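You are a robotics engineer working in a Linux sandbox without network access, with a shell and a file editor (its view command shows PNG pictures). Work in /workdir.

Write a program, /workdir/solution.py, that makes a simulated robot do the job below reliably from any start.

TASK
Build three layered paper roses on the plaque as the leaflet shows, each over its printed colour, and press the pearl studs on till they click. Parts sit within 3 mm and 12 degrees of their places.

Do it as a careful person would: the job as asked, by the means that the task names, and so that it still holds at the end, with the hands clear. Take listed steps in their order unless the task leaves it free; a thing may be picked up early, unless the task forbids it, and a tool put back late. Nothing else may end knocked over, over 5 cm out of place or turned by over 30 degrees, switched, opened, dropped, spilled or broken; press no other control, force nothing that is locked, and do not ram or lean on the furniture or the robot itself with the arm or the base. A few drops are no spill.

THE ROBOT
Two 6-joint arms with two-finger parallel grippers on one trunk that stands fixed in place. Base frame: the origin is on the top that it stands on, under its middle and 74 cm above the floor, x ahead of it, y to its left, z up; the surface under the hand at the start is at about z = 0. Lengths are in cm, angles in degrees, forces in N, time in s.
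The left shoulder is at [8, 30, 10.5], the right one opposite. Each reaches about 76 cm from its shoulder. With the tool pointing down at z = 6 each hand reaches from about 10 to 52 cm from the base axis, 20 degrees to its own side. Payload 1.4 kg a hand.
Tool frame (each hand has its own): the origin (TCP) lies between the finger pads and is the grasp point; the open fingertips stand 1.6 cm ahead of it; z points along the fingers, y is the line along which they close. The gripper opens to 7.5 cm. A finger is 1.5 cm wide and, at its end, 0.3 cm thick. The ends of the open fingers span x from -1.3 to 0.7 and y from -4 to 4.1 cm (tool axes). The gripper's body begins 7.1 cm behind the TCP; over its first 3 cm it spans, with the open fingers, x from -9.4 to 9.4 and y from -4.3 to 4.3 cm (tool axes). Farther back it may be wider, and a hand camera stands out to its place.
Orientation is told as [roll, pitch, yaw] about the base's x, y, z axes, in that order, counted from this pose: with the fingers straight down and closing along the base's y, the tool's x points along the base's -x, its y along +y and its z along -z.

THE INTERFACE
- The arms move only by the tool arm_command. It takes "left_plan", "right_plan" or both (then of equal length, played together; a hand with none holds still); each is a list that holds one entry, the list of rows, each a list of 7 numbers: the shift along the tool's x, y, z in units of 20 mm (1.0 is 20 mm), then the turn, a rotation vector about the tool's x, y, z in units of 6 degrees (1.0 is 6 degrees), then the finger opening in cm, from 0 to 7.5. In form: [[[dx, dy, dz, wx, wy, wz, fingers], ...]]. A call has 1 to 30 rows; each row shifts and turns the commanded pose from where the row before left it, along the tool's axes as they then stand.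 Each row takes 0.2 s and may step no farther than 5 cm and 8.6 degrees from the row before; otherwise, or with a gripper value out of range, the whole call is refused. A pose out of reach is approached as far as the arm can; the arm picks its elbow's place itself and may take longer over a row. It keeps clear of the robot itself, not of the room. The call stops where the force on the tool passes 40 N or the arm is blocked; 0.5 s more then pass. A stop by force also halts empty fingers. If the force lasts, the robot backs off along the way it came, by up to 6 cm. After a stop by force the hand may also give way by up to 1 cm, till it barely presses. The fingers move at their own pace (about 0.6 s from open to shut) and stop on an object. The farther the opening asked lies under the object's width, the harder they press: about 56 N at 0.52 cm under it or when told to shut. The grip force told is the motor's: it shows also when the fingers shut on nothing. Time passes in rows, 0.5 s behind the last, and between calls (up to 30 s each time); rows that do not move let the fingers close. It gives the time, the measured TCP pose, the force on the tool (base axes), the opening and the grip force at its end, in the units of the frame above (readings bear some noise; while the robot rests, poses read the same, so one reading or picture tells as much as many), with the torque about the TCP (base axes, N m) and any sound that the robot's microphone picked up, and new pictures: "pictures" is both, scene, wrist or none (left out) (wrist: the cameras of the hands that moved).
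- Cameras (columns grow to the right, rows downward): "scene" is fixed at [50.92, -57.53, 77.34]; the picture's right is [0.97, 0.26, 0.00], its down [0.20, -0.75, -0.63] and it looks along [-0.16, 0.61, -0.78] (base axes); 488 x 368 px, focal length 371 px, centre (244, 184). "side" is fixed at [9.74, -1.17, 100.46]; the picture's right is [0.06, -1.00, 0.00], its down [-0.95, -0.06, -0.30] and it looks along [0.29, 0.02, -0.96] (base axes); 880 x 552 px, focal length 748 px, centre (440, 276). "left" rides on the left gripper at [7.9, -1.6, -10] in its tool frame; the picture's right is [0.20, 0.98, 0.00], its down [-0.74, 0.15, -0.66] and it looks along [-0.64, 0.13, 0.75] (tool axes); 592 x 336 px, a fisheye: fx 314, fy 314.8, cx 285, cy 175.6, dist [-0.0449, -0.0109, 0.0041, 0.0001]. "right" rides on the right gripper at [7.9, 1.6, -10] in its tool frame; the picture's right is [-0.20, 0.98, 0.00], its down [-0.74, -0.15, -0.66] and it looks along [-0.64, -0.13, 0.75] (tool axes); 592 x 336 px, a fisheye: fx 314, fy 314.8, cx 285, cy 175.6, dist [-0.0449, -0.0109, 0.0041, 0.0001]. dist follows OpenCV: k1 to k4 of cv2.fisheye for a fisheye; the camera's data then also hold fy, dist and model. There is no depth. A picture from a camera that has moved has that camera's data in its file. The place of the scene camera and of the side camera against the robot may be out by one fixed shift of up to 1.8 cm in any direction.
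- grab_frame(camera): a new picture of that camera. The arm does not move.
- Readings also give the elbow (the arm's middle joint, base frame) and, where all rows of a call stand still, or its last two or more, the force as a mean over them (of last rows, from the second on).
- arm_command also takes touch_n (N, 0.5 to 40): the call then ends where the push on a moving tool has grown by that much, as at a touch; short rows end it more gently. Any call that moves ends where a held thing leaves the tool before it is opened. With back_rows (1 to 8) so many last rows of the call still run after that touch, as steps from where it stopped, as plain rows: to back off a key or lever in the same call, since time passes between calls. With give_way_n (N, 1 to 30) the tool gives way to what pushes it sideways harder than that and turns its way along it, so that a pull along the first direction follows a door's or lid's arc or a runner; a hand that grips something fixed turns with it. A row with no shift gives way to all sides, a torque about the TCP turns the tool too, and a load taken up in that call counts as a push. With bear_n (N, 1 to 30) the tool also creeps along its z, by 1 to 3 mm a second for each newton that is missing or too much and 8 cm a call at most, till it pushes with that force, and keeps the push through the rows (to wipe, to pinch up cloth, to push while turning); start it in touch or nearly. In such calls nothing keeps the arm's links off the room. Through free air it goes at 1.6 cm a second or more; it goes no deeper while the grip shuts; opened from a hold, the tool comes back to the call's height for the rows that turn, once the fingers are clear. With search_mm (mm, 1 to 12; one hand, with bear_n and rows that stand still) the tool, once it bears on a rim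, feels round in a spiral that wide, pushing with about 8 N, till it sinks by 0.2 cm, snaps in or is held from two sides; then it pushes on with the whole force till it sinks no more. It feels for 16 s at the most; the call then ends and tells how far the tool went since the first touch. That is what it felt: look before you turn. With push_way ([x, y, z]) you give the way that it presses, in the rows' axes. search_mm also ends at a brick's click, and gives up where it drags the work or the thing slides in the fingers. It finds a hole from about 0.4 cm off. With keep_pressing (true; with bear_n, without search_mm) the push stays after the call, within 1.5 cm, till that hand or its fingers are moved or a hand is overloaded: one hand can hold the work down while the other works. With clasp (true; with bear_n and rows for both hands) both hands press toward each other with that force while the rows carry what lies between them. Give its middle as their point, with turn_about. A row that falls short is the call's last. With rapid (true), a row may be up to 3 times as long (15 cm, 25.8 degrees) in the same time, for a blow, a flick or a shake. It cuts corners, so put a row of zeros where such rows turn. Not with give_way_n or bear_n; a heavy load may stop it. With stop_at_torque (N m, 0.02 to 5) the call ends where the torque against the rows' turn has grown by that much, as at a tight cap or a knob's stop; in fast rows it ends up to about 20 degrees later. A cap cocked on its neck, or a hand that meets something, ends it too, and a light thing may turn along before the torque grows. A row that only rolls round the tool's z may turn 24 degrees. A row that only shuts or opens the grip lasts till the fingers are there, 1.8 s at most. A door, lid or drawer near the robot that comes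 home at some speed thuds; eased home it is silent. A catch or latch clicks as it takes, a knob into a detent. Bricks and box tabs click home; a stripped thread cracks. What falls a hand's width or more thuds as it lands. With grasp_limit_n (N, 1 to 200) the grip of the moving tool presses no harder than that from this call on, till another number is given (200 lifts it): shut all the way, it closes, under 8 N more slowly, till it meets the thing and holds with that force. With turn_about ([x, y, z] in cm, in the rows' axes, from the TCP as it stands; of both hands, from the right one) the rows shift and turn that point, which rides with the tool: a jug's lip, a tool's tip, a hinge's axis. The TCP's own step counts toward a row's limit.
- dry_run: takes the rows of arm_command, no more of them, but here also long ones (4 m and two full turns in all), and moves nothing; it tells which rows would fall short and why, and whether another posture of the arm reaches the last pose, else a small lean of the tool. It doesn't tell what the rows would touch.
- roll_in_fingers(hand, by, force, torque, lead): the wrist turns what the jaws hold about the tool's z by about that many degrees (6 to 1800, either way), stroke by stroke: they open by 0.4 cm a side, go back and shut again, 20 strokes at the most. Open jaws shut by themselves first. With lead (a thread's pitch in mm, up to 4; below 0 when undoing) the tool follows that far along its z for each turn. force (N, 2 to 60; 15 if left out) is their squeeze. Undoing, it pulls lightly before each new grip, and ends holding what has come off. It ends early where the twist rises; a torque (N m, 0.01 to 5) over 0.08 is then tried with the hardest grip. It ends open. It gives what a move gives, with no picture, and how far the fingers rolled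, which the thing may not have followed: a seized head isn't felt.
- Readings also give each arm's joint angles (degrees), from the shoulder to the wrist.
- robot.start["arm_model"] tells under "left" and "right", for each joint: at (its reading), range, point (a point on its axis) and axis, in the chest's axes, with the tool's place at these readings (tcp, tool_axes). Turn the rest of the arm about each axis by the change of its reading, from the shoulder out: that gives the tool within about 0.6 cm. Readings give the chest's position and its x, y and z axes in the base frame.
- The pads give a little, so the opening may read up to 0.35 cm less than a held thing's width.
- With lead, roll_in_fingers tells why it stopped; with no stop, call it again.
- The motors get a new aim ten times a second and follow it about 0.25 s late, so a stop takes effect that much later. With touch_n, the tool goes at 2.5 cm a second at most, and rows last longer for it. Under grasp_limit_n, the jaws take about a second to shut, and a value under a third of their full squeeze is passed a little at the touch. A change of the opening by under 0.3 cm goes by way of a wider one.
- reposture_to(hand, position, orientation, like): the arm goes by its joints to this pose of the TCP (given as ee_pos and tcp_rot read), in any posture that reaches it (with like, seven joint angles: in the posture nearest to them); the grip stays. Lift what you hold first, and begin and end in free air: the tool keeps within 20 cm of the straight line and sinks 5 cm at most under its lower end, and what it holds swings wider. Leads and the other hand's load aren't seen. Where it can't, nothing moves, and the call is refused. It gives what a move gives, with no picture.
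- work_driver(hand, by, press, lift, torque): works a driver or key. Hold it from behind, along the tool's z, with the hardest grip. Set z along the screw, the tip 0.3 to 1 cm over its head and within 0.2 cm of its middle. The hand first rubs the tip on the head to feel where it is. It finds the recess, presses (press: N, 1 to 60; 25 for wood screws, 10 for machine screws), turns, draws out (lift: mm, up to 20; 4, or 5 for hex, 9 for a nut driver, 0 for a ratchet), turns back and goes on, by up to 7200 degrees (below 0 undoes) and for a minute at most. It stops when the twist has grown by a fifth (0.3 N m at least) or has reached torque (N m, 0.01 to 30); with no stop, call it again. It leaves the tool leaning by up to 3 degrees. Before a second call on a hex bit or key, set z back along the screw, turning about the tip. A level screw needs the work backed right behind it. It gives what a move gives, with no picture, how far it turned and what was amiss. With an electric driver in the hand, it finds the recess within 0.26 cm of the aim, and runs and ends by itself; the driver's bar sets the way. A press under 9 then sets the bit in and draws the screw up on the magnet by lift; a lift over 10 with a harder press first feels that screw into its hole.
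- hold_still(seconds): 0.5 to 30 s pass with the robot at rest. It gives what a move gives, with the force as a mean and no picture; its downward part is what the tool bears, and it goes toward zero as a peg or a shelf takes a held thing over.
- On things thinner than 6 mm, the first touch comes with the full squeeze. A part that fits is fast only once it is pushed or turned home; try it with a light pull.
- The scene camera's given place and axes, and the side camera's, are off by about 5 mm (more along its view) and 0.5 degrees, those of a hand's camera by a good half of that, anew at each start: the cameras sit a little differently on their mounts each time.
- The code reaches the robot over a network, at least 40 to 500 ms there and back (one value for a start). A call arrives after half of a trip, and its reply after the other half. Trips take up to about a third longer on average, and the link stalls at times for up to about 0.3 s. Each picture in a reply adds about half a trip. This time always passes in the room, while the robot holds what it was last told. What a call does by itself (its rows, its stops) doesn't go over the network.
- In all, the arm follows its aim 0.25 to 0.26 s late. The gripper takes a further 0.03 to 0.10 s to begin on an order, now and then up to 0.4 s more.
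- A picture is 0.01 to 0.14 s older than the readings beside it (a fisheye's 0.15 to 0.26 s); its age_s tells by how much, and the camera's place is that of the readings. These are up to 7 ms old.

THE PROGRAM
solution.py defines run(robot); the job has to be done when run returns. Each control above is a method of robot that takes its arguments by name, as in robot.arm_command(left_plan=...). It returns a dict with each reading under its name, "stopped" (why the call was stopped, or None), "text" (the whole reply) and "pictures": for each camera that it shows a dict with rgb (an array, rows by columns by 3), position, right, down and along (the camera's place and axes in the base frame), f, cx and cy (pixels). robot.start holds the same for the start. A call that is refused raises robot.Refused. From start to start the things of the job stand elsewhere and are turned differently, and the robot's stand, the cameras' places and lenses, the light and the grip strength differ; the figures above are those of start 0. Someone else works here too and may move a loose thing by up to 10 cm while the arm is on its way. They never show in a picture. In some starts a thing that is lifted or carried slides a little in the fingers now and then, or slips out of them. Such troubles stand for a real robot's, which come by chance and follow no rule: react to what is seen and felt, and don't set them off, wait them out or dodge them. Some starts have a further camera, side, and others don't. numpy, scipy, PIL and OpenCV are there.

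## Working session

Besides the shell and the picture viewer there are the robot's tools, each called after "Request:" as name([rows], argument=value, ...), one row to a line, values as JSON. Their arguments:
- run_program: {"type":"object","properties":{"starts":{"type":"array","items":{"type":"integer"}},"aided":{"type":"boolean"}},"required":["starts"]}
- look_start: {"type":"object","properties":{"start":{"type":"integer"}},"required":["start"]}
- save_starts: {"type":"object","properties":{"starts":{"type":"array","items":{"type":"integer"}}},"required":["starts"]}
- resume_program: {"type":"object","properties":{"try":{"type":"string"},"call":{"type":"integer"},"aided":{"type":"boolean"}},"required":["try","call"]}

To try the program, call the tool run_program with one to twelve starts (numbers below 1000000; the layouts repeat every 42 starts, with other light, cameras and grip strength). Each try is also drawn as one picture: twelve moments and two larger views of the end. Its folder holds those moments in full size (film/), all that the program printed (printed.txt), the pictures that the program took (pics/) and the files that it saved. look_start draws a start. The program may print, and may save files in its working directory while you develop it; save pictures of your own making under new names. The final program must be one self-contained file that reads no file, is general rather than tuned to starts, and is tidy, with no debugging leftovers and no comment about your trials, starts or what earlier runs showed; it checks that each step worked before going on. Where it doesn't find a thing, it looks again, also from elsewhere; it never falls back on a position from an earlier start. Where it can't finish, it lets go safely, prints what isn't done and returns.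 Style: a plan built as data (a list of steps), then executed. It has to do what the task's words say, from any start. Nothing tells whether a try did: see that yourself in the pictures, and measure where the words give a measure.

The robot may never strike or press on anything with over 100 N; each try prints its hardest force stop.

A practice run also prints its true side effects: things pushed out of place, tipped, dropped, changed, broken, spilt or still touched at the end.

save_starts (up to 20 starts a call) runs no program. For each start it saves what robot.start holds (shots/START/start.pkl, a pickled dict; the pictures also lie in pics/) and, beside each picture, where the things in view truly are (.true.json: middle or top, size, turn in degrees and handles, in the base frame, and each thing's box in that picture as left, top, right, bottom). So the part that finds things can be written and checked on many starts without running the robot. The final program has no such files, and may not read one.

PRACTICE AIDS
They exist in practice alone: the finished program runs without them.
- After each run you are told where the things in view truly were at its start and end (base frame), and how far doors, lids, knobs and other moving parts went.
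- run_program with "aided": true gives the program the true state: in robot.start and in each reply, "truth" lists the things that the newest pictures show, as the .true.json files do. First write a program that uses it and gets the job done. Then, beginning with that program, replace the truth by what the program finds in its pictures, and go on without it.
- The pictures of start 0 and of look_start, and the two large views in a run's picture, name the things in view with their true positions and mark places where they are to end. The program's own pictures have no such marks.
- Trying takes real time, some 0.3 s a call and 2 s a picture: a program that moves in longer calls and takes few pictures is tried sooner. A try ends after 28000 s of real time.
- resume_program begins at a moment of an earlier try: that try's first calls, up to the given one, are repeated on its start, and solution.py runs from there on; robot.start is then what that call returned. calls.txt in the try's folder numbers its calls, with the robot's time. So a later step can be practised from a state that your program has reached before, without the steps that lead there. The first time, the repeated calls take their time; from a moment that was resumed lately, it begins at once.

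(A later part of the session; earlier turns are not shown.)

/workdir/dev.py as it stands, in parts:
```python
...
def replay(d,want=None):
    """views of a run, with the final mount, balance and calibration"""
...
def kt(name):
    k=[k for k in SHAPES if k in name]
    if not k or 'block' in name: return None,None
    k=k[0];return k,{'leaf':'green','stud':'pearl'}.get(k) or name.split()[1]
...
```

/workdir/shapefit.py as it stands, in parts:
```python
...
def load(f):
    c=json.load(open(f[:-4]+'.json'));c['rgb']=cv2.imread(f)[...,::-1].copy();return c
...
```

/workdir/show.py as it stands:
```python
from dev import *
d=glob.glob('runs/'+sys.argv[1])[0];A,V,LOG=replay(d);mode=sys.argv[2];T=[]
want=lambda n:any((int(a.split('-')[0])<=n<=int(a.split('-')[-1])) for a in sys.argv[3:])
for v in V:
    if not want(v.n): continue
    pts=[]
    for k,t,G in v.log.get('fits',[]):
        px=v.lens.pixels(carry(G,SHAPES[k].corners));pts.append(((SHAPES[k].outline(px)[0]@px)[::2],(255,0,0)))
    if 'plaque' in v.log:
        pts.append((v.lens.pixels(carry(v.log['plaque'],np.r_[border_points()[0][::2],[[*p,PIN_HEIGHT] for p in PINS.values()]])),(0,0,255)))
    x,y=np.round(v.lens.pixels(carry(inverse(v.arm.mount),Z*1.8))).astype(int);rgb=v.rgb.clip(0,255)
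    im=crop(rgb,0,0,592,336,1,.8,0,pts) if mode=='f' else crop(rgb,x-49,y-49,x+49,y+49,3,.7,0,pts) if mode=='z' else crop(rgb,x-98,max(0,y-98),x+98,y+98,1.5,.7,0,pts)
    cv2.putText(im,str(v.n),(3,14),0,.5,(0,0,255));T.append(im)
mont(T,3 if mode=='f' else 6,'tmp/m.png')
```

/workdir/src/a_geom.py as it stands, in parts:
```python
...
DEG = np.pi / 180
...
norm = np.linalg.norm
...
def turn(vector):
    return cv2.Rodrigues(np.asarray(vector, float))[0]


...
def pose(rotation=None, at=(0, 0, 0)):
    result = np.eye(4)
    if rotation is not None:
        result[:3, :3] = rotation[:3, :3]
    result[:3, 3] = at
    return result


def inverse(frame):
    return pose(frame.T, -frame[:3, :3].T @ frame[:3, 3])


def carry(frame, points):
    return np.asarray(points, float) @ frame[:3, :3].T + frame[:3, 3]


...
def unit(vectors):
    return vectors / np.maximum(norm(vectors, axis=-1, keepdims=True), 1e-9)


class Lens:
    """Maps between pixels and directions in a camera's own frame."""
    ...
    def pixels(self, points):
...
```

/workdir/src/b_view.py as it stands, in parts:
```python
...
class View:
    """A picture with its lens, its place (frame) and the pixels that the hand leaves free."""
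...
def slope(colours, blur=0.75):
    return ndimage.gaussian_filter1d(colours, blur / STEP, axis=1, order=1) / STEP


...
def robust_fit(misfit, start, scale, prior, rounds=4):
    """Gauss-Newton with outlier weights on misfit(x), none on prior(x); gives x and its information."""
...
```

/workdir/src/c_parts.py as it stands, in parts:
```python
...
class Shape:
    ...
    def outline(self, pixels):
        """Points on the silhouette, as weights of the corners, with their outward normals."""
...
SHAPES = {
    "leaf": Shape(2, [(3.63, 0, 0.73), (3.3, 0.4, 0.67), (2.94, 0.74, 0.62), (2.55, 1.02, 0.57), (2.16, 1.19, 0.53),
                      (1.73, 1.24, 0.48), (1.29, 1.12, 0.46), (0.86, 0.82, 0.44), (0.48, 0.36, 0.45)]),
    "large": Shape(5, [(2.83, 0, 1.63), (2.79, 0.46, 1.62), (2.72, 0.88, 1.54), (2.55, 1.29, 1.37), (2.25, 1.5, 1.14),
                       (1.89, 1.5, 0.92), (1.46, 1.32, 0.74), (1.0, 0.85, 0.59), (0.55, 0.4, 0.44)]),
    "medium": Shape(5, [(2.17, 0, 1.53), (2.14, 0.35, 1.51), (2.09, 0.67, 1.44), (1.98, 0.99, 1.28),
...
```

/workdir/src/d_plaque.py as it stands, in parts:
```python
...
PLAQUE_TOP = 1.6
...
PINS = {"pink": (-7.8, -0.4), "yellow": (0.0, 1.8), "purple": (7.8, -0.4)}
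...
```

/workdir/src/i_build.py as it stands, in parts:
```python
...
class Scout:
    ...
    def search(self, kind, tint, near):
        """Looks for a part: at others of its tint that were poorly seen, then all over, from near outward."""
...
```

```bash
cd /workdir && for s in 5 9 35 36 20; do echo "== $s"; grep -n -B2 -A7 STRAIGHTEN runs/029_start$s/trace.txt | grep -v "down\|MOUNT\|choose\|^--\|rim" | cut -c1-200; done
```

```text
== 5
24-#116   =>  0.4188790204786419 (array([ 0.06, -0.08, -0.00]), 0, 24)
25:#116   STRAIGHTEN leaf pink 0.4188790204786419
30-#135   =>  0.03490658503988886 (array([ 0.00,  0.00, -0.00]), 0, 1)
108-#306   =>  -0.31415926535897887 (array([-0.00,  0.00, -0.00]), 0, -19)
109:#306   STRAIGHTEN large pink -0.31415926535897887
114-#328   =>  8.881784197001252e-16 (array([ 0.08, -0.06, -0.00]), 0, -1)
186-#485   =>  0.24434609527920736 (array([-0.00,  0.00, -0.00]), 1, 14)
187:#485   STRAIGHTEN medium pink 0.24434609527920736
192-#504   =>  0.13962634015954745 (array([-0.00,  0.00, -0.00]), 0, 8)
193:#504   STRAIGHTEN medium pink 0.13962634015954745
198-#520   =>  -0.10471975511965903 (array([-0.00,  0.00, -0.00]), 0, -7)
265-#653   =>  -0.27925268031909223 (array([-0.00,  0.00, -0.00]), 0, -17)
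266:#653   STRAIGHTEN small pink -0.27925268031909223
271-#669   =>  0.03490658503988753 (array([-0.02,  0.14, -0.00]), 0, 2)
== 9
22-#104   =>  0.4188790204786419 (array([ 0.04, -0.00, -0.00]), 0, 24)
23:#104   STRAIGHTEN leaf pink 0.4188790204786419
28-#119   =>  0.03490658503988886 (array([ 0.01,  0.14, -0.00]), 0, 2)
175-#502   =>  -0.31415926535897887 (array([ 0.04,  0.01,  0.00]), 0, -19)
176:#502   STRAIGHTEN large pink -0.31415926535897887
181-#517   =>  8.881784197001252e-16 (array([ 0.04,  0.01,  0.00]), 0, -1)
235-#634   =>  0.279252680319094 (array([ 0.03,  0.03, -0.00]), 0, 15)
236:#634   STRAIGHTEN medium pink 0.279252680319094
240-#645       arm_command ['stopped in row 9 (left hand): the held thing left the tool; the commanded pose is now the measured one']
241-#646   !! move it slipped out of the fingers
494-#2143   =>  -0.27925268031909223 (array([ 0.04,  0.01, -0.00]), 0, -16)
495:#2143   STRAIGHTEN small pink -0.27925268031909223
500-#2159   =>  0.41887902047864056 (array([ 0.06,  0.11, -0.00]), 0, 24)
501:#2159   STRAIGHTEN small pink 0.41887902047864056
506-#2175   =>  0.06981317007977417 (array([ 0.06,  0.11, -0.00]), 0, 6)
508-#2175   !! mount the part below it is missing
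== 35
22-#105   =>  0.4188790204786419 (array([ 0.01,  0.01, -0.00]), 0, 24)
23:#105   STRAIGHTEN leaf pink 0.4188790204786419
28-#120   =>  2.220446049250313e-15 (array([ 0.01,  0.01, -0.00]), 0, 0)
30-#121       dry_run ["left hand would fall short: row 24, 25, 26, 27, 28, 29 (row 24: the arm would meet the robot's body; short by 1.2 cm and 0.0 degrees; another posture of the arm reaches the las
108-#290   =>  -0.31415926535897887 (array([ 0.01,  0.01,  0.00]), 0, -19)
109:#290   STRAIGHTEN large pink -0.31415926535897887
114-#305   =>  8.881784197001252e-16 (array([ 0.01,  0.01,  0.00]), 0, -1)
186-#449   =>  0.279252680319094 (array([ 0.06,  0.10, -0.00]), 0, 16)
187:#449   STRAIGHTEN medium pink 0.279252680319094
192-#464   =>  0.5585053606381871 (array([ 0.06,  0.10, -0.00]), 0, 31)
193:#464   STRAIGHTEN medium pink 0.5585053606381871
198-#479   =>  0.13962634015954745 (array([-0.00,  0.02, -0.00]), 0, 8)
199:#479   STRAIGHTEN medium pink 0.13962634015954745
204-#494   =>  8.881784197001252e-16 (array([-0.00,  0.02, -0.00]), 0, -1)
295-#702   =>  -0.2443460952792056 (array([ 0.01,  0.01, -0.00]), 0, -16)
296:#702   STRAIGHTEN small pink -0.2443460952792056
300-#711       arm_command ['stopped in row 3 (left hand): the held thing left the tool; the commanded pose is now the measured one']
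301-#712   !! straighten it slipped out of the fingers
== 36
25-#116   =>  0.4188790204786419 (array([ 0.07,  0.04, -0.00]), 0, 24)
26:#116   STRAIGHTEN leaf pink 0.4188790204786419
31-#138   =>  2.220446049250313e-15 (array([-0.02,  0.09, -0.00]), 0, 0)
109-#311   =>  -0.31415926535897887 (array([-0.05,  0.08, -0.00]), 0, -18)
110:#311   STRAIGHTEN large pink -0.31415926535897887
115-#335   =>  8.881784197001252e-16 (array([ 0.03, -0.04, -0.00]), 0, 0)
195-#496   =>  0.279252680319094 (array([ 0.05, -0.01, -0.00]), 0, 15)
196:#496   STRAIGHTEN medium pink 0.279252680319094
201-#515   =>  -0.03490658503988575 (array([ 0.01,  0.08, -0.00]), 0, -1)
291-#706   =>  -0.27925268031909223 (array([ 0.03, -0.04, -0.00]), 0, -17)
292:#706   STRAIGHTEN small pink -0.27925268031909223
297-#722   =>  0.13962634015954745 (array([ 0.05,  0.06, -0.00]), 0, 5)
298:#722   STRAIGHTEN small pink 0.13962634015954745
303-#741   =>  0.5235987755983005 (array([-0.02, -0.06, -0.00]), 0, 30)
304:#741   STRAIGHTEN small pink 0.5235987755983005
309-#756   =>  0.03490658503988753 (array([-0.07, -0.02, -0.00]), 0, 1)
== 20
22-#108   =>  0.45378560551852853 (array([ 0.00,  0.00, -0.00]), 0, 26)
23:#108   STRAIGHTEN leaf pink 0.45378560551852853
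28-#123   =>  -0.1047197551196577 (array([ 0.08,  0.06, -0.00]), 0, -6)
105-#296   =>  -0.31415926535897887 (array([ 0.00,  0.00, -0.00]), 0, -18)
106:#296   STRAIGHTEN large pink -0.31415926535897887
111-#314   =>  8.881784197001252e-16 (array([ 0.00,  0.00, -0.00]), 0, 0)
214-#563   =>  0.279252680319094 (array([-0.00,  0.00, -0.00]), 0, 15)
215:#563   STRAIGHTEN medium pink 0.279252680319094
220-#581   =>  0.03490658503988753 (array([-0.00,  0.00, -0.00]), 0, 2)
285-#711   =>  -0.27925268031909223 (array([ 0.00,  0.00, -0.00]), 0, -16)
286:#711   STRAIGHTEN small pink -0.27925268031909223
291-#730   =>  -0.03490658503988575 (array([ 0.04,  0.05, -0.00]), 0, -1)
```

```bash
cd /workdir && cat yaws.py dy.py; python yaws.py 029_start35 029_start20 029_start9 | cut -c1-260
```

```text
from dev import *
for r in sys.argv[1:]:
  d=glob.glob('runs/'+r)[0];LOG,s=pickle.load(open(d+'/log.pkl','rb'));last={};P=None;print('==',r)
  marks={int(l.split()[0][1:]):l.strip() for l in open(d+'/trace.txt') if 'MOUNT' in l};m='';prev=0
  for i,l in enumerate(LOG):
    T=l['r'].get('truth',[])
    if i in marks: m=marks[i]
    if l['call']!='grab_frame': continue
    for x in T:
        if 'plaque' in x['name']: P=pose(turn(Z*x['yaw']*DEG),[*x['centre'][:2],PLAQUE_TOP])
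    if P is None: continue
    out=[]
    for x in T:
        k,t=kt(x['name'])
        if not k or k=='stud': continue
        c=carry(inverse(P),x['centre'])
        for col,p in PINS.items():
            if norm(c[:2]-p)<.5 and c[2]-x['size'][2]/2-seat(k,col)[2,3]<.2:
                y=round(wrap(x['yaw']*DEG-heading(P@seat(k,col)),SHAPES[k].period)/DEG)
                if abs(y-last.get((k,col),(0,0))[0])>2: out.append('%s %s %+d (was %+d at %d)'%(k,col,y,*last.get((k,col),(0,0))));last[k,col]=y,i+1
                else: last[k,col]=last.get((k,col),(y,0))[0],i+1
    if out: print(i+1,m,out)
from dev import *
d=glob.glob('runs/'+sys.argv[1])[0];LOG,s=pickle.load(open(d+'/log.pkl','rb'))
col=sys.argv[2]
for n in sys.argv[3:]:
    print(n,[(x['name'][:3],x['centre'],x['yaw'],x['tilt']) for x in LOG[int(n)-1]['r']['truth'] if col in x['name']])
== 029_start35
105 #64 MOUNT leaf pink ['leaf pink +24 (was +0 at 0)']
120 #64 MOUNT leaf pink ['leaf pink +0 (was +24 at 110)']
254 #214 MOUNT leaf purple ['leaf purple -3 (was +0 at 0)']
290 #254 MOUNT large pink ['large pink -19 (was +0 at 0)']
305 #254 MOUNT large pink ['large pink -1 (was -19 at 295)']
449 #410 MOUNT medium pink ['medium pink +16 (was +0 at 0)']
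464 #410 MOUNT medium pink ['large pink -33 (was -1 at 454)', 'medium pink +31 (was +16 at 454)', 'leaf pink -3 (was +0 at 454)']
479 #410 MOUNT medium pink ['large pink +12 (was -33 at 469)', 'medium pink +8 (was +31 at 469)', 'leaf pink -35 (was -3 at 469)']
494 #410 MOUNT medium pink ['large pink +5 (was +12 at 484)', 'medium pink -1 (was +8 at 484)', 'leaf pink -40 (was -35 at 484)']
702 #666 MOUNT small pink ['small pink -16 (was +0 at 0)']
720 #712 MOUNT small yellow ['small pink -1 (was -16 at 707)']
== 029_start20
108 #64 MOUNT leaf pink ['leaf pink +26 (was +0 at 0)']
123 #64 MOUNT leaf pink ['leaf pink -6 (was +26 at 113)']
296 #241 MOUNT large pink ['large pink -18 (was +0 at 0)']
314 #241 MOUNT large pink ['large pink +0 (was -18 at 304)']
563 #491 MOUNT medium pink ['medium pink +15 (was +0 at 0)']
581 #491 MOUNT medium pink ['large pink -10 (was +0 at 568)', 'medium pink +2 (was +15 at 568)']
711 #666 MOUNT small pink ['small pink -16 (was +0 at 0)']
730 #666 MOUNT small pink ['medium pink +13 (was +2 at 720)', 'small pink -1 (was -16 at 720)']
== 029_start9
104 #65 MOUNT leaf pink ['leaf pink +24 (was +0 at 0)']
119 #65 MOUNT leaf pink ['leaf pink +2 (was +24 at 109)']
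502 #464 MOUNT large pink ['large pink -19 (was +0 at 0)']
517 #464 MOUNT large pink ['large pink -1 (was -19 at 507)', 'leaf pink +6 (was +2 at 507)']
634 #596 MOUNT medium pink ['medium pink +15 (was +0 at 0)']
654 #646 MOUNT medium yellow ['large pink -6 (was -1 at 639)', 'medium pink +1 (was +15 at 639)']
2143 #2103 MOUNT small pink ['small pink -16 (was +0 at 0)']
2159 #2103 MOUNT small pink ['large pink +4 (was -6 at 2148)', 'medium pink -27 (was +1 at 2148)', 'small pink +24 (was -16 at 2148)']
2175 #2103 MOUNT small pink ['large pink -16 (was +4 at 2164)', 'medium pink +24 (was -27 at 2164)', 'small pink +6 (was +24 at 2164)']
```

```bash
cd /workdir; sed -n '/MOUNT stud pink/,$p' runs/029_start5/trace.txt | cut -c1-200; rm -f tmp/m.png; python show.py 029_start5 z 800-837
```

```text
#792 MOUNT stud pink
#793   choose right cost 4.9 tilt -20 spin -31 direct 1 1.4 [52.13 -3.68  0.00]  lean 0
#798   choose right cost 5.1 tilt -20 spin -31 direct 1 1.4 [52.34 -3.84 -0.05]  lean 0
#801     down [-0.04  0.15  0.08] 46
#804     down [ 0.05  0.01  0.07] 46
#805     down [ 0.02  0.01  0.03] 46
#807     held [ 0.47 -0.04  2.31] lean 0 z -0.15 0.79 1.25
#809     held [ 0.47 -0.04  2.31] lean 3 z 6.35 0.68 1.25
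#813     held [ 0.47 -0.04  2.31] lean 1 z 6.46 0.52 1.25
#813       tip [-1.33 -1.56 -2.33] sd [ 0.05  0.06  0.07] true [-1.40  1.20  2.55] [6.8, 8.3, 1.8]
#815   over [51 27 81 51  0 -2]
#816     held [ 0.47 -0.04  2.31] lean 1 z 5.29 1.0 1.25
#816       tip [ 0.02 -0.03 -1.21] sd [ 0.06  0.05  0.07] true [ 0.10 -0.10  1.45] [1.2, 1.2, -0.3]
#822     held [ 0.47 -0.04  2.31] lean 1 z 4.72 1.0 1.25
#822       tip [-0.07 -0.15 -0.77] sd [ 0.06  0.05  0.06] true [ 0.00  0.00  1.05] [-2.5, -3.4, -0.4]
#825     held [ 0.47 -0.04  2.31] lean 2 z 3.87 0.86 1.25
#825       tip [-0.01 -0.03  0.10] sd [ 0.06  0.05  0.06] true [ 0.10 -0.10  0.15] [-2.1, -2.9, -0.1]
#828     held [ 0.47 -0.04  2.31] lean 3 z 3.75 0.93 1.25
#828       tip [-0.03  0.03  0.24] sd [ 0.07  0.05  0.06] true [ 0.20 -0.10  0.05] [-1.2, -2.9, 1.9]
#833     rim 0.68 0
```

View /workdir/tmp/m.png

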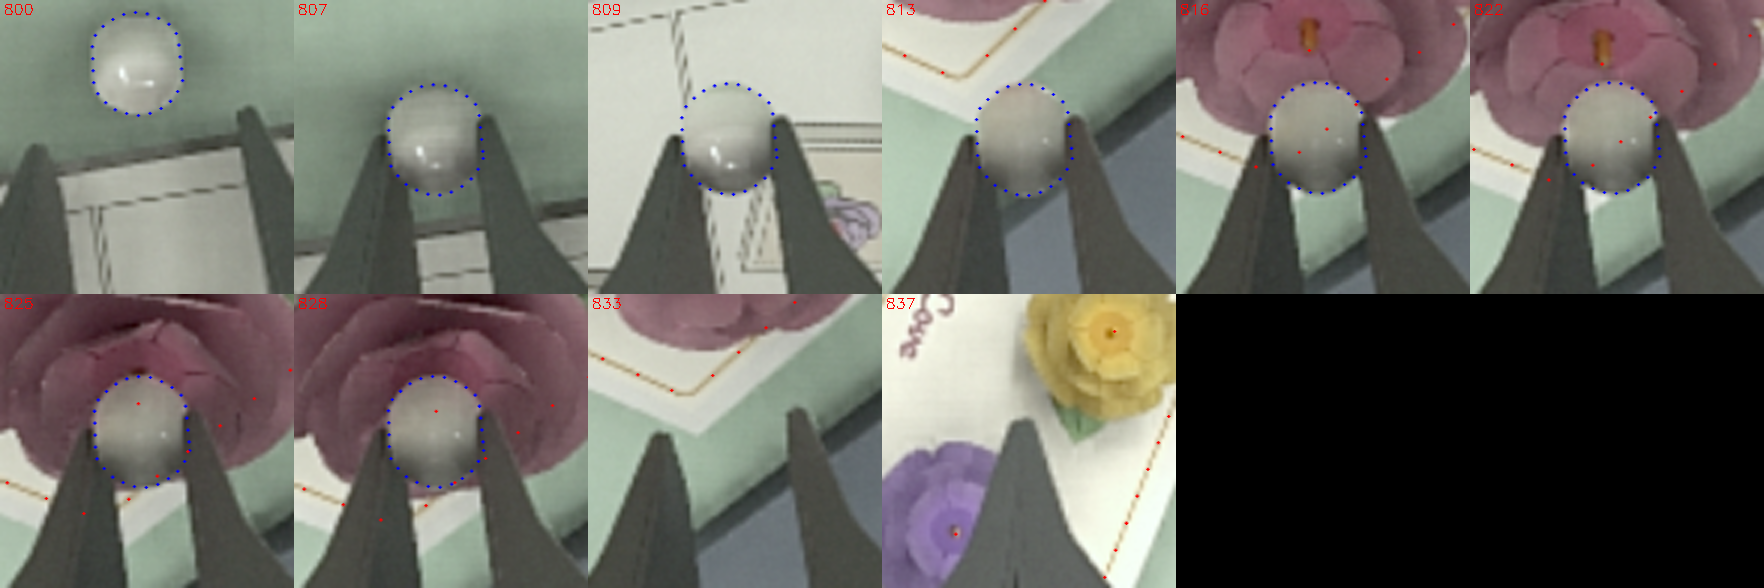

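```bash
cd /workdir && cat > t42.py <<'E'
import re,glob,sys,numpy as np
kind=sys.argv[1]
for pat in sys.argv[2:]:
  for d in sorted(glob.glob('runs/'+pat)):
    try: txt=open(d+'/trace.txt').read()
    except: continue
    out=[]
    for blk in txt.split('MOUNT ')[1:]:
        if not blk.startswith(kind): continue
        ch=None;z0=None;E=[]
        for l in blk.split('\n'):
            if 'choose' in l:
                if E: break
                m=re.search(r'choose (\w+).*tilt (-?\d+).*?\[(.*?)\]',l);p=np.fromstring(m[3],sep=' ');ch=(int(m[2]),np.hypot(p[0]-6,p[1]-(30 if m[1]=='left' else -30)),p[2]);z0=None
            if 'held' in l and z0 is None and ' z ' in l: z0=float(re.search(r' z (-?[\d.]+)',l)[1])
            m=re.search(r'tip \[(.*?)\].*true \[(.*?)\]',l)
            if m:
                t,u=np.fromstring(m[1],sep=' '),np.fromstring(m[2],sep=' ')
                if abs(t[2])<1.6: E.append((t[2]+u[2],np.hypot(*u[:2])))
        if E: out.append('t%3d r%2.0f z%5.2f/%5.2f e%5.2f off%.2f'%(*ch,z0,np.mean(E,0)[0],E[-1][1]))
    print(d[5:],' | '.join(out))
E
python t42.py stud '02[0-9]*'
```

```text
020_start1 t  0 r44 z-0.02/-0.32 e 0.24 off0.04 | t  0 r26 z-0.01/-0.21 e 0.16 off0.04Traceback (most recent call last):
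  File "/workdir/t42.py", line 14, in <module>
    m=re.search(r'choose (\w+).*tilt (-?\d+).*?\[(.*?)\]',l);p=np.fromstring(m[3],sep=' ');ch=(int(m[2]),np.hypot(p[0]-6,p[1]-(30 if m[1]=='left' else -30)),p[2]);z0=None
                                                                             ~^^^
TypeError: 'NoneType' object is not subscriptable
```

```bash
cd /workdir && sed -i "s/if 'choose' in l:/if 'choose' in l and 'tilt' in l:/" t42.py && python t42.py stud '02[1-9]*'; python t42.py small '02[6-9]*'
```

```text
023_start1 t  0 r44 z-0.01/-0.07 e 0.03 off0.04 | t  0 r26 z-0.01/-0.08 e 0.14 off0.04
023_start12 t  0 r42 z-0.01/-0.05 e 0.15 off0.07 | t  0 r32 z-0.01/-0.04 e-0.05 off0.04 | t  0 r18 z-0.01/-0.04 e 0.11 off0.04
023_start19 
023_start20 
023_start3 
023_start36 
026_start10 t  0 r24 z 0.40/ 0.38 e 0.04 off0.16 | t 10 r15 z-0.00/-0.01 e 0.12 off0.07 | t  0 r43 z-0.01/-0.08 e 0.07 off0.06
026_start13 t 10 r11 z-0.01/-0.02 e 0.00 off0.11 | t  0 r27 z-0.01/-0.01 e-0.03 off0.06 | t  0 r31 z 0.40/ 0.36 e 0.03 off0.16
026_start19 t  0 r25 z-0.01/-0.08 e 0.17 off0.10 | t  0 r31 z-0.01/-0.07 e 0.07 off0.14 | t  0 r46 z-0.02/-0.08 e 0.18 off0.10
026_start2 t-10 r44 z 0.39/ 0.36 e 0.13 off0.06 | t  0 r37 z-0.01/-0.05 e 0.04 off0.16 | t  0 r35 z 0.40/ 0.35 e 0.05 off0.04
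026_start20 t  0 r37 z-0.01/-0.04 e 0.08 off0.06 | t  0 r26 z-0.01/-0.02 e 0.09 off0.03 | t  0 r26 z 0.40/ 0.40 e 0.11 off0.10
026_start5 t-20 r53 z-0.05/-0.17 e 0.17 off0.14 | t  0 r23 z 0.40/ 0.37 e 0.25 off0.10 | t  0 r47 z-0.01/-0.08 e 0.11 off0.10
026_start7 t 10 r52 z-0.04/-0.05 e 0.12 off0.19 | t  0 r33 z-0.01/-0.08 e 0.10 off0.12 | t  0 r46 z 0.39/ 0.38 e 0.15 off0.06
026_start8 t  0 r47 z-0.02/-0.07 e 0.11 off0.07 | t  0 r48 z 0.38/ 0.36 e 0.08 off0.10 | t  0 r49 z-0.02/-0.06 e 0.23 off0.14
029_start1 t  0 r44 z-0.02/-0.08 e 0.00 off0.06 | t  0 r26 z-0.01/-0.07 e 0.04 off0.30
029_start20 t  0 r41 z-0.01/-0.07 e-0.02 off0.06 | t 10 r17 z 0.40/ 0.38 e 0.08 off0.07
029_start35 t 10 r39 z 0.40/ 0.42 e 0.07 off0.02 | t  0 r45 z 0.40/ 0.37 e 0.03 off0.04 | t  0 r28 z-0.01/-0.07 e 0.06 off0.08
029_start36 
029_start5 t-20 r53 z-0.05/-0.15 e 0.27 off0.22
029_start9 t  0 r29 z 0.40/ 0.38 e 0.07 off0.07
026_start10 t  0 r31 z 0.40/ 0.37 e-0.01 off0.05 | t  0 r21 z 0.42/ 0.39 e 0.02 off0.08 | t 10 r12 z 0.01/ 0.06 e 0.09 off0.06
026_start13 t  0 r27 z-0.01/-0.07 e-0.02 off0.08 | t 10 r12 z-0.01/-0.07 e-0.03 off0.06 | t  0 r38 z 0.40/ 0.34 e-0.07 off0.09
026_start19 t  0 r17 z-0.01/-0.06 e 0.01 off0.00 | t  0 r42 z-0.01/-0.05 e 0.00 off0.10 | t  0 r38 z 0.40/ 0.36 e-0.04 off0.00
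026_start2 t-10 r45 z 0.38/ 0.34 e-0.07 off0.06 | t 10 r51 z 0.00/-0.10 e-0.02 off0.04 | t  0 r36 z-0.02/-0.08 e 0.01 off0.07
026_start20 t  0 r38 z 1.60/ 1.52 e 0.01 off0.02 | t  0 r28 z-0.00/-0.07 e 0.01 off0.02 | t  0 r19 z 0.00/-0.04 e-0.01 off0.11
026_start5 t  0 r22 z 0.01/-0.03 e 0.03 off0.20 | t  0 r28 z 0.00/-0.03 e-0.00 off0.10 | t  0 r21 z 0.00/-0.01 e 0.09 off0.10
026_start7 t  0 r33 z-0.01/-0.06 e 0.05 off0.05 | t  0 r33 z-0.01/-0.02 e 0.08 off0.03 | t  0 r34 z-0.01/-0.06 e 0.06 off0.06
026_start8 t  0 r35 z-0.01/-0.04 e 0.02 off0.13 | t  0 r35 z-0.00/-0.02 e-0.00 off0.10 | t  0 r16 z-0.01/-0.07 e 0.05 off0.14
029_start1 t  0 r34 z 0.39/ 0.30 e 0.01 off0.04 | t  0 r37 z-0.01/-0.08 e 0.01 off0.07
029_start20 t-10 r49 z 0.06/-0.10 e 0.03 off0.10 | t-10 r49 z 0.00/-0.00 e 0.01 off0.04 | t 10 r19 z 0.00/-0.00 e-0.05 off0.04
029_start35 t 10 r43 z 0.01/-0.00 e 0.03 off0.01 | t  0 r38 z 0.09/ 0.03 e 0.06 off0.09 | t  0 r24 z 0.00/-0.05 e 0.05 off0.04
029_start36 t  0 r30 z-0.01/-0.07 e-0.02 off0.05 | t  0 r33 z 0.01/-0.09 e-0.00 off0.41
029_start5 t  0 r44 z 0.00/-0.06 e 0.01 off0.00 | t  0 r30 z-0.01/-0.06 e 0.02 off0.10 | t 10 r21 z 0.01/ 0.04 e 0.03 off0.10
029_start9 t 10 r51 z 0.41/ 0.38 e 0.02 off0.13
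```

```bash
cd /workdir && cat > t43.py <<'E'
from dev import *
np.set_printoptions(precision=2,suppress=True,linewidth=220,floatmode='fixed',sign=' ')
R={}
for pat in sys.argv[1:]:
  for d in sorted(glob.glob('runs/'+pat)):
    if not os.path.exists(d+'/log.pkl'): continue
    LOG,s=pickle.load(open(d+'/log.pkl','rb'));G={}
    for i,l in enumerate(LOG):
        if 'held' in l and 'plaque' in l:
            k,t,H=l['held'];T=l['r']['truth'];P=[pose(turn(Z*x['yaw']*DEG),[*x['centre'][:2],PLAQUE_TOP]) for x in T if 'plaque' in x['name']]
            if not P: continue
            tool=inverse(l['plaque'])@inverse(l['mount']);E=tool@H
            col=min(PINS,key=lambda c:norm(E[:2,3]-PINS[c]))
            if E[2,3]>4.2 or E[2,3]<2.5: continue
            C=[x for x in T if kt(x['name'])==(k,t)]
            if not C: continue
            x=min(C,key=lambda x:norm(carry(inverse(P[0]),x['centre'])-E[:3,3]))
            c=carry(inverse(P[0]),x['centre'])-Z*x['size'][2]/2
            on=[carry(inverse(P[0]),y['centre'])[:2]-PINS[col] for y in T if y is not x and kt(y['name'])[0]];on=[o for o in on if norm(o)<.3]
            if on: c[:2]-=np.mean(on,0)*len(on)/(len(on)+.5)
            ax=unit(tool[:3,0]*[1,1,0]);e=c-E[:3,3]
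            G.setdefault((k,col),[]).append([e@ax,e@np.cross(ax,Z),e[2],np.arcsin(tool[2,0])/DEG,l['arm']=='left'])
    for (k,col),v in G.items():
        R.setdefault(k,[]).append(np.mean(v,0))
        if k=='stud': print(d,col,np.mean(v,0))
for k,v in R.items(): v=np.array(v);print(k,len(v),np.median(v,0)[:3],1.48*np.median(abs(v-np.median(v,0)),0)[:3])
E
python t43.py '023*' '026*' '029*'
```

```text
runs/023_start1 pink [ 0.01 -0.06  0.03  0.88  0.00]
runs/023_start1 yellow [ 0.09 -0.04  0.15  2.07  0.00]
runs/023_start12 pink [ 0.02 -0.02  0.19  2.96  1.00]
runs/023_start12 yellow [-0.13  0.02 -0.05  2.26  1.00]
runs/023_start12 purple [ 0.08 -0.01  0.14  3.01  0.00]
runs/026_start10 pink [-0.02 -0.05  0.04  3.47  0.00]
runs/026_start10 yellow [ 0.04 -0.00  0.10 13.78  0.00]
runs/026_start10 purple [ 0.02 -0.02  0.07  2.02  0.00]
runs/026_start13 pink [-0.09  0.05  0.01 13.21  0.00]
runs/026_start13 yellow [-0.11 -0.03  0.03  2.28  0.00]
runs/026_start13 purple [-0.06  0.00  0.07  2.18  0.00]
runs/026_start19 pink [ 0.01  0.04  0.17  2.96  1.00]
runs/026_start19 yellow [ 0.08  0.03  0.15  3.02  1.00]
runs/026_start19 purple [ 0.02  0.02  0.21  0.54  1.00]
runs/026_start2 pink [ 0.05 -0.04  0.16 -7.92  0.00]
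runs/026_start2 yellow [-0.02  0.02  0.04  2.35  0.00]
runs/026_start2 purple [ 0.03 -0.04  0.12  2.29  0.00]
runs/026_start20 pink [-0.01  0.04  0.08  2.35  1.00]
runs/026_start20 yellow [ 0.09 -0.00  0.12  3.16  0.00]
runs/026_start20 purple [ 0.10 -0.03  0.15  3.04  0.00]
runs/026_start5 pink [  0.19  -0.03   0.15 -17.81   0.00]
runs/026_start5 yellow [ 0.07 -0.02  0.27  3.22  0.00]
runs/026_start5 purple [ 0.04 -0.04  0.11  1.78  0.00]
runs/026_start7 pink [  0.08   0.07   0.12  10.20   0.00]
runs/026_start7 yellow [-0.04  0.04  0.10  2.98  1.00]
runs/026_start7 purple [ 0.06  0.02  0.18  1.45  1.00]
runs/026_start8 pink [ 0.01  0.03  0.13  1.00  1.00]
runs/026_start8 yellow [-0.05 -0.04  0.08 -0.27  1.00]
runs/026_start8 purple [ 0.15  0.01  0.22  0.14  0.00]
runs/029_start1 yellow [-0.01 -0.01  0.05  2.64  0.00]
runs/029_start1 purple [-0.05 -0.03  0.03  3.36  0.00]
runs/029_start20 pink [-0.10 -0.04 -0.01  2.25  0.00]
runs/029_start20 yellow [ 0.05 -0.02  0.08 12.81  0.00]
runs/029_start35 pink [  0.02   0.02   0.11  12.09   1.00]
runs/029_start35 yellow [-0.04 -0.06  0.08  2.46  1.00]
runs/029_start35 purple [ 0.01  0.01  0.15  2.03  1.00]
runs/029_start5 pink [  0.28  -0.02   0.26 -17.56   0.00]
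runs/029_start9 pink [-0.01 -0.02  0.04  2.84  1.00]
leaf 57 [ 0.04 -0.00  0.06] [ 0.07  0.03  0.05]
large 56 [ 0.00 -0.02  0.03] [ 0.04  0.03  0.04]
medium 52 [ 0.00 -0.01  0.02] [ 0.05  0.03  0.04]
small 43 [-0.01 -0.01  0.01] [ 0.05  0.04  0.04]
stud 38 [ 0.02 -0.01  0.11] [ 0.07  0.04  0.07]
```

```bash
cd /workdir && cat > t44.py <<'E'
from dev import *
np.set_printoptions(precision=2,suppress=True,linewidth=220,floatmode='fixed',sign=' ')
D=[]
for pat in sys.argv[1:]:
  for d in sorted(glob.glob('runs/'+pat)):
    if not os.path.exists(d+'/log.pkl'): continue
    LOG,s=pickle.load(open(d+'/log.pkl','rb'));N={i+1 for i,l in enumerate(LOG) if 'held' in l and l['held'][0]=='stud'};del LOG
    if not N: continue
    A,V,LOG=replay(d,lambda n:n in N)
    for v in V:
        l=v.log;k,t,H=l['held'];T=l['r']['truth'];P=[pose(turn(Z*x['yaw']*DEG),[*x['centre'][:2],PLAQUE_TOP]) for x in T if 'plaque' in x['name']]
        e=col=None
        if P and 'plaque' in l:
            tool=inverse(l['plaque'])@inverse(l['mount']);E=tool@H
            col=min(PINS,key=lambda c:norm(E[:2,3]-PINS[c]))
            C=[x for x in T if kt(x['name'])==(k,t)]
            if C:
                x=min(C,key=lambda x:norm(carry(inverse(P[0]),x['centre'])-E[:3,3]))
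                c=carry(inverse(P[0]),x['centre'])-Z*x['size'][2]/2
                on=[carry(inverse(P[0]),y['centre'])[:2]-PINS[col] for y in T if y is not x and kt(y['name'])[0]];on=[o for o in on if norm(o)<.3]
                if on: c[:2]-=np.mean(on,0)*len(on)/(len(on)+.5)
                e=l['plaque'][:3,:3]@(c-E[:3,3])
        D.append(dict(d=d,n=v.n,col=col,rgb=v.rgb.astype(np.float16),free=v.free,lens=v.lens,F=inverse(l['mount'])@H,e=e,h=E[2,3] if col else None,mount=l['mount'],width=v.width))
pickle.dump([{**x,'lens':x['lens'].__dict__} for x in D],open('tmp/studs.pkl','wb'));print(len(D))
E
python t44.py '023*' '026*' '029*'
cat > t45.py <<'E'
from dev import *
np.set_printoptions(precision=2,suppress=True,linewidth=220,floatmode='fixed',sign=' ')
D=pickle.load(open('tmp/studs.pkl','rb'));G={}
def mk(x):
    v=View.__new__(View);v.rgb=x['rgb'].astype(np.float32);v.free=x['free'];v.lens=Lens.__new__(Lens);v.lens.__dict__=x['lens'];return v
def chroma(c): return norm(slope(c/c.mean(2,keepdims=True).clip(1),1),axis=2)/0.008
def chroma2(c): return norm(slope(c-c.mean(2,keepdims=True),1),axis=2)/1.5
def grey(c): return abs(slope(c.mean(2)))/3
def size(v,F,st):
    sh=SHAPES['stud'];px=v.lens.pixels(carry(F,sh.corners));w,n=sh.outline(px);p=w@px;c=p.mean(0)
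    s,f=v.search(p,n,2.5,st);A=np.c_[n,((p-c)*n).sum(1)][f];s=s[f]
    if f.sum()<20: return np.nan
    x,_=robust_fit(lambda x:A@x-s,np.zeros(3),.4,lambda x:x*.01);return -x[2]*norm(F[:3,3])
for x in D:
    if x['e'] is None or not 2<x['h']<2.9: continue
    v=mk(x);G.setdefault((x['d'],x['col']),[]).append([x['e']@unit(x['F'][:3,3])]+[size(v,x['F'],st) for st in (chroma,chroma2,grey)])
R=[]
for k,v in G.items(): print(k,np.nanmean(v,0),np.nanstd(v,0));R.append(np.nanmean(v,0))
R=np.array(R)
for j in (1,2,3):
    ok=np.isfinite(R[:,j]);print(np.corrcoef(R[ok,0],R[ok,j])[0,1],np.std(R[ok,0]),np.std(R[ok,0]-R[ok,j]))
E
python t45.py 2>/dev/null | tail -22
```

```text
328
('runs/026_start20', 'purple') [-0.10 -0.54 -0.14  0.46] [ 0.09  0.04  0.12  0.34]
('runs/026_start5', 'pink') [-0.23 -0.37   nan -0.20] [ 0.00  0.00   nan  0.00]
('runs/026_start5', 'yellow') [-0.21   nan   nan -0.17] [ 0.07   nan   nan  0.00]
('runs/026_start5', 'purple') [-0.08   nan  0.01  0.01] [ 0.00   nan  0.00  0.00]
('runs/026_start7', 'pink') [-0.16   nan -0.03 -0.08] [ 0.02   nan  0.03  0.00]
('runs/026_start7', 'yellow') [-0.05 -0.23  0.62 -0.02] [ 0.02  0.02  0.11  0.00]
('runs/026_start7', 'purple') [-0.13 -0.29  0.19  0.07] [ 0.03  0.08  0.15  0.08]
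('runs/026_start8', 'pink') [-0.06 -0.19 -0.02  0.36] [ 0.04  0.00  0.12  0.00]
('runs/026_start8', 'yellow') [-0.06 -0.14  0.26  0.02] [ 0.02  0.10  0.00  0.00]
('runs/026_start8', 'purple') [-0.26 -0.81 -0.21 -0.36] [ 0.03  0.18  0.15  0.01]
('runs/029_start1', 'yellow') [ 0.08 -0.31   nan  0.20] [ 0.01  0.04   nan  0.02]
('runs/029_start1', 'purple') [-0.02 -0.30   nan  0.16] [ 0.00  0.00   nan  0.00]
('runs/029_start20', 'pink') [ 0.06 -0.22  0.30  0.18] [ 0.03  0.05  0.04  0.06]
('runs/029_start20', 'yellow') [-0.08 -0.32  0.24  0.03] [ 0.02  0.03  0.00  0.02]
('runs/029_start35', 'pink') [-0.01 -0.60 -0.05 -0.11] [ 0.08  0.07  0.05  0.07]
('runs/029_start35', 'yellow') [ 0.01 -0.23  0.16  0.10] [ 0.07  0.25  0.05  0.16]
('runs/029_start35', 'purple') [ 0.06 -0.35  0.05  0.04] [ 0.03  0.06  0.12  0.06]
('runs/029_start5', 'pink') [-0.41 -0.28  0.11 -0.11] [ 0.03  0.08  0.10  0.16]
('runs/029_start9', 'pink') [-0.06 -0.25  0.07  0.45] [ 0.05  0.00  0.05  0.42]
0.29094187746681316 0.11733200305689158 0.1877770597696649
0.4658209605253883 0.11103014838398123 0.18663886692522139
0.48068722076788184 0.11567142091974554 0.16462952191456046
```

```bash
cd /workdir && cat t38.py | head -40; python t38.py '029*' | grep -i "stud\|==" | cut -c1-200; sed -n '/MOUNT stud pink/,/MOUNT stud yellow/p' runs/029_start9/trace.txt | grep -v down | cut -c1-150 | head -24; sed -n '/MOUNT stud purple/,$p' runs/029_start1/trace.txt | grep -v down| cut -c1-150
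```

```text
from dev import *
# at each release on a pin: clearance of lowest finger point over the layer below, depth, yaw changes
R={}
for d in sorted(sum([glob.glob('runs/'+a) for a in sys.argv[1:]],[])):
    A,V,LOG=replay(d,lambda n:0);marks=[(int(l.split()[0][1:]),*l.split()[2:4]) for l in open(d+'/trace.txt') if 'MOUNT ' in l]+[(len(LOG),'','')]
    for (a,kind,col),(b,_,_) in zip(marks,marks[1:]):
        held=None;P=None;pop=None
        for i in range(a,b):
            l=LOG[i];r=l['r']
            if 'held' in l: held=l['held'][2];arm=A[l['arm']]
            if 'plaque' in l: P=l['frame']@l['plaque']
            if held is None or 'left_ee_pos' not in r or P is None or l['call']!='arm_command' or arm.name+'_plan' not in l['kw']: continue
            op=l['kw'][arm.name+'_plan'][0][-1][6]
            if pop==0 and op>0 and arm.width>.5:
                T=inverse(P@pose(at=[*PINS[col],0]))@arm.tool;H=T@held;K=list(SHAPES);k=K.index(kind)
                if norm(H[:2,3])<1:
                    low=carry(T,finger_points(op))[:,2].min()-((k-1)*.45+SHAPES[K[k-1]].height if k else 0)
                    def yaws(r):
                        return {kt(x['name'])[0]:x['yaw'] for x in r.get('truth',[]) if kt(x['name'])[0] not in (None,'stud') and norm(np.array(x['centre'][:2])-carry(P,[*PINS[col],0])[:2])<2}
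                    y0=yaws(prev);y1=yaws(LOG[min(i+3,len(LOG)-1)]['r']);ch=max([abs(wrap(y1[q]-y0[q],360)) for q in y0 if q in y1],default=-1)
                    R.setdefault(kind,[]).append((round(low,2),round(PIN_HEIGHT-H[2,3],2),int(ch),d[14:]+':%d'%(i+1)))
            arm.note(r);pop=op;prev=r
for k,v in R.items(): print(k,' '.join('%.2f/%.2f%s'%(a,b,'' if c<3 else '=%d(%s)'%(c,n)) for a,b,c,n in sorted(v)))
stud -0.06/0.47 0.13/0.37 0.15/0.28 0.22/0.40 0.29/0.18 0.35/0.17 0.40/0.28 0.41/0.30 0.42/0.26
#2175 MOUNT stud pink
#2176   choose left cost 0.5 tilt 0 spin -81 direct 1 1.4 [32.76 -9.24  0.39]  lean 0
#2181   choose left cost 0.5 tilt 0 spin -81 direct 1 1.4 [32.67 -9.24  0.39]  lean 0
#2188     held [-0.15  0.02  2.47] lean 0 z 0.36 1.0 1.22
#2190     held [-0.15  0.02  2.47] lean 7 z 6.17 1.0 1.22
#2194     held [-0.18 -0.01  2.86] lean 0 z 5.65 0.54 1.22
#2194   !! sight_pin it has shifted in the fingers
#2198     held [-0.25  0.03  2.65] lean 0 z 5.90 1.0 1.22
#2205   choose left cost 0.0 tilt 0 spin 2 direct 1 1.4 [ 34.00  38.00   0.40]  lean 0
#2210   choose left cost 0.0 tilt 0 spin 2 direct 1 1.4 [ 33.98  38.08   0.40]  lean 0
#2217     held [-0.07  0.01  2.41] lean 0 z 0.38 0.95 1.22
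#2219     held [-0.07  0.01  2.41] lean 0 z 6.49 1.0 1.22
#2223     held [-0.07  0.01  2.41] lean 0 z 6.20 0.62 1.22
#2223       tip [-2.33  0.72 -2.14] sd [ 0.02  0.02  0.03] true [-0.23  2.42  2.25] [-7.6, 2.0, -3.6]
#2226   over [-14  18  96  69   0  -1]
#2227     held [-0.07  0.01  2.41] lean 1 z 5.13 0.9 1.22
#2227       tip [ 0.19  0.08 -1.09] sd [ 0.02  0.01  0.02] true [ 0.10 -0.15  1.15] [1.1, -0.4, 1.9]
#2230     held [-0.07  0.01  2.41] lean 1 z 4.42 1.0 1.22
#2230       tip [-0.04  0.01 -0.44] sd [ 0.02  0.01  0.02] true [-0.01  0.13  0.45] [-2.3, 0.7, 0.7]
#2238     held [-0.07  0.01  2.41] lean 2 z 3.96 1.0 1.22
#2238       tip [-0.08 -0.08  0.05] sd [ 0.02  0.01  0.02] true [-0.11  0.09  0.05] [-0.5, -0.5, 1.7]
#2240     held [-0.07  0.01  2.41] lean 2 z 3.74 0.95 1.22
#2240       tip [ 0.01 -0.04  0.37] sd [ 0.02  0.01  0.01] true [-0.07 -0.01 -0.25] [-1.3, 1.1, 1.2]
#2245     rim 1.00 0
#805 MOUNT stud purple
#806   choose right cost 0.0 tilt 0 spin 4 direct 1 1.4 [ 28.14 -42.32  -0.01]  lean 0
#811   choose right cost 0.0 tilt 0 spin 4 direct 1 1.4 [ 28.22 -42.83  -0.01]  lean 0
#821     held [-0.03  0.02  2.27] lean 0 z -0.07 0.95 1.25
#823     held [-0.03  0.02  2.27] lean 1 z 6.59 1.1 1.25
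#827     held [-0.03  0.02  2.27] lean 0 z 6.43 1.05 1.25
#827       tip [-0.93 -2.35 -2.44] sd [ 0.02  0.02  0.02] true [-0.90  2.45  2.45] [-5.3, -7.0, -2.8]
#830   over [ 50  22  91  73   2   4]
#831     held [-0.04  0.05  2.22] lean 1 z 5.10 1.0 1.25
#831       tip [ 0.32  0.19 -1.09] sd [ 0.01  0.01  0.02] true [-0.11 -0.22  1.15] [0.3, 0.1, 0.9]
#835     held [-0.04  0.05  2.22] lean 1 z 4.52 1.0 1.25
#835       tip [-0.01 -0.08 -0.56] sd [ 0.01  0.01  0.02] true [-0.03  0.13  0.55] [-3.3, -2.3, 0.1]
#845     held [-0.04  0.05  2.22] lean 2 z 3.98 1.0 1.25
#845       tip [-0.18 -0.05  0.01] sd [ 0.01  0.01  0.02] true [ 0.12  0.27  0.05] [-3.0, -2.4, 3.1]
#846       arm_command ['heard: snap']
#853     rim 1.00 0
#853   =>  0 (array([ 0.04,  0.06,  0.10]), 0, -4)
```

```bash
cd /workdir && sed -n '/MOUNT medium yellow/,$p' runs/029_start9/trace.txt | grep -v down| cut -c1-150 | head -14; echo; sed -n '/MOUNT small yellow/,$p' runs/029_start36/trace.txt | grep -v down| cut -c1-150 | head -52; sed -n '/MOUNT large purple/,$p' runs/029_start1/trace.txt | grep -v down| cut -c1-150 | head -9
```

```text
#646 MOUNT medium yellow
#650   choose left cost 0.3 tilt 0 spin 57 direct 1 4.3 [ 13.24 -15.64  -0.02]  lean 1
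#655   choose left cost 0.3 tilt 0 spin 57 direct 1 4.3 [ 13.17 -15.62  -0.03]  lean 0
#663     held [-0.09  0.02  2.34] lean 2 z -0.12 0.97 4.25
#665     held [-0.09  0.02  2.34] lean 3 z 5.69 0.98 4.25
#668       arm_command ['stopped in row 14 (left hand): the held thing left the tool; the commanded pose is now the measured one']
#669   !! move it slipped out of the fingers
#669   search medium yellow [ 33.74  10.98   0.00]
#690   choose left cost 0.2 tilt 0 spin 5 direct 1 4.3 [ 38.04  10.15   0.00]  lean 0
#694   search medium yellow [ 38.04  10.15   0.00]
#703   choose left cost 3.4 tilt 10 spin -67 direct 1 4.3 [ 38.04   9.95   0.00]  lean 0
#707   search medium yellow [ 38.04   9.95   0.00]
#716   choose left cost 5.0 tilt 10 spin -73 direct 1 4.3 [38.08 10.01 -0.00]  lean 0
#720   search medium yellow [38.08 10.01 -0.00]

#756 MOUNT small yellow
#757   choose left cost 5.6 tilt 0 spin 69 direct 1 3.1 [ 19.76 -12.16   0.40]  lean 3
#762   choose left cost 8.2 tilt 0 spin 69 direct 1 3.1 [ 19.68 -12.27   0.39]  lean 3
#773     held [-0.11 -0.05  2.41] lean 3 z 0.36 0.99 3.05
#774       arm_command ['stopped in row 4 (left hand): the held thing left the tool; the commanded pose is now the measured one']
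#775   !! move it slipped out of the fingers
#779   search small yellow [ 19.83 -12.51   0.00]
#783   search small yellow [ 19.94 -12.44   0.40]
#788   choose left cost 17.3 tilt -36 spin 91 direct 0 3.1 [ 20.06 -12.35   0.40]  lean 0
#793   choose left cost 9.5 tilt -10 spin 72 direct 1 3.1 [ 20.03 -12.28   0.35]  lean 2
#803     held [ 0.11 -0.03  2.09] lean 2 z 0.29 0.32 2.86
#805     held [ 0.11 -0.03  2.09] lean 2 z 5.76 0.3 2.88
#809     held [ 0.11 -0.03  2.09] lean 1 z 6.21 0.31 2.88
#809   !! sight_pin it has shifted in the fingers
#813     held [ 0.11 -0.03  2.09] lean 0 z 6.47 0.26 2.88
#820   choose left cost 0.0 tilt 0 spin -2 direct 1 3.1 [16.00 -2.00  0.00]  lean 0
#825   choose left cost 0.1 tilt 0 spin -5 direct 1 3.1 [16.11 -1.89  0.01]  lean 1
#833     held [-0.03  0.00  2.29] lean 1 z -0.09 0.94 3.07
#835     held [-0.03  0.00  2.29] lean 2 z 6.45 0.97 3.07
#839     held [-0.03  0.00  2.29] lean 0 z 6.36 0.99 3.07
#839   !! track_plaque the plaque isn't where it was
#847   refound [ 29.24   5.69] -26
#851     held [-0.03  0.00  2.29] lean 1 z 6.49 0.76 3.07
#851   !! track_plaque the plaque isn't where it was
#859   refound [ 29.23   5.65] -26
#863     held [-0.03  0.00  2.29] lean 0 z 6.37 0.79 3.07
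#863   !! track_plaque the plaque isn't where it was
#871   refound [ 29.23   5.63] -26
#874   over [ -50   14  101   69    1 -101]
#875     held [-0.03  0.00  2.29] lean 1 z 5.19 0.49 3.05
#875       tip [ 0.02 -0.03 -1.18] sd [ 0.04  0.01  0.03] true [-0.07 -0.02  1.20] [0.5, -1.5, 1.0]
#879     held [-0.03  0.00  2.29] lean 1 z 4.83 0.49 3.05
#879       tip [-0.11  0.16 -0.86] sd [ 0.04  0.01  0.03] true [ 0.09 -0.25  0.80] [-1.2, 2.6, 1.6]
#882     held [-0.03  0.00  2.29] lean 1 z 4.61 0.47 3.05
#882       tip [-0.13  0.20 -0.62] sd [ 0.04  0.01  0.03] true [-0.02 -0.33  0.60] [-1.5, 3.2, 1.4]
#885     held [-0.03  0.00  2.29] lean 1 z 4.53 0.47 3.05
#885       tip [-0.16  0.22 -0.55] sd [ 0.04  0.01  0.03] true [-0.02 -0.33  0.60] [-1.8, 2.8, 1.5]
#894     held [-0.03  0.00  2.29] lean 2 z 4.46 0.48 3.05
#894       tip [ 0.04 -0.01 -0.46] sd [ 0.04  0.01  0.03] true [-0.08 -0.12  0.50] [-1.8, 2.6, 0.5]
#896     held [-0.03  0.00  2.29] lean 2 z 4.46 0.47 3.05
#896       tip [ 0.06 -0.02 -0.47] sd [ 0.04  0.01  0.03] true [-0.01 -0.23  0.50] [-1.0, 1.4, 1.1]
#901     held [-0.03  0.00  2.29] lean 2 z 4.38 0.48 3.05
#901       tip [-0.24  0.18 -0.41] sd [ 0.04  0.01  0.03] true [ 0.07 -0.35  0.40] [-3.0, 3.2, -0.2]
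#912     held [-0.03  0.00  2.29] lean 2 z 4.24 0.49 3.05
#912       tip [-0.24  0.23 -0.24] sd [ 0.04  0.01  0.03] true [-0.02 -0.33  0.30] [-3.2, 3.1, 3.4]
#916     held [-0.03  0.00  2.29] lean 3 z 4.14 0.49 3.05
#916       tip [-0.24  0.25 -0.16] sd [ 0.04  0.01  0.03] true [ 0.07 -0.35  0.20] [-3.0, 1.9, 8.8]
#921     held [-0.23  0.02  2.16] lean 11 z 6.48 0.81 3.05
#921   !! track_plaque the plaque isn't where it was
#929   refound [ 29.22   5.63] -26
#933     held [-0.23  0.02  2.16] lean 6 z 6.55 0.75 3.05
#933   !! track_plaque the plaque isn't where it was
#466 MOUNT large purple
#467   choose left cost 6.0 tilt 32 spin 14 direct 0 5.6 [ 12.07  21.17   0.00]  lean 0
#472   choose left cost 6.2 tilt 32 spin 14 direct 0 5.6 [ 12.07  21.37   0.01]  lean 0
#480     held [-1.23 -0.07  1.98] lean 1 z 0.04 1.0 5.54
#482     held [-1.23 -0.07  1.98] lean 1 z 5.93 1.01 5.54
#486     held [-1.23 -0.07  1.98] lean 1 z 5.99 1.01 5.54
#493   choose left cost 0.0 tilt 0 spin 15 direct 1 5.6 [ 34.00   4.00   0.00]  lean 0
#498   choose left cost 0.0 tilt 0 spin 15 direct 1 5.6 [34.03  3.87 -0.04]  lean 0
#506     held [ 0.03 -0.02  2.49] lean 1 z -0.08 1.01 5.54
```

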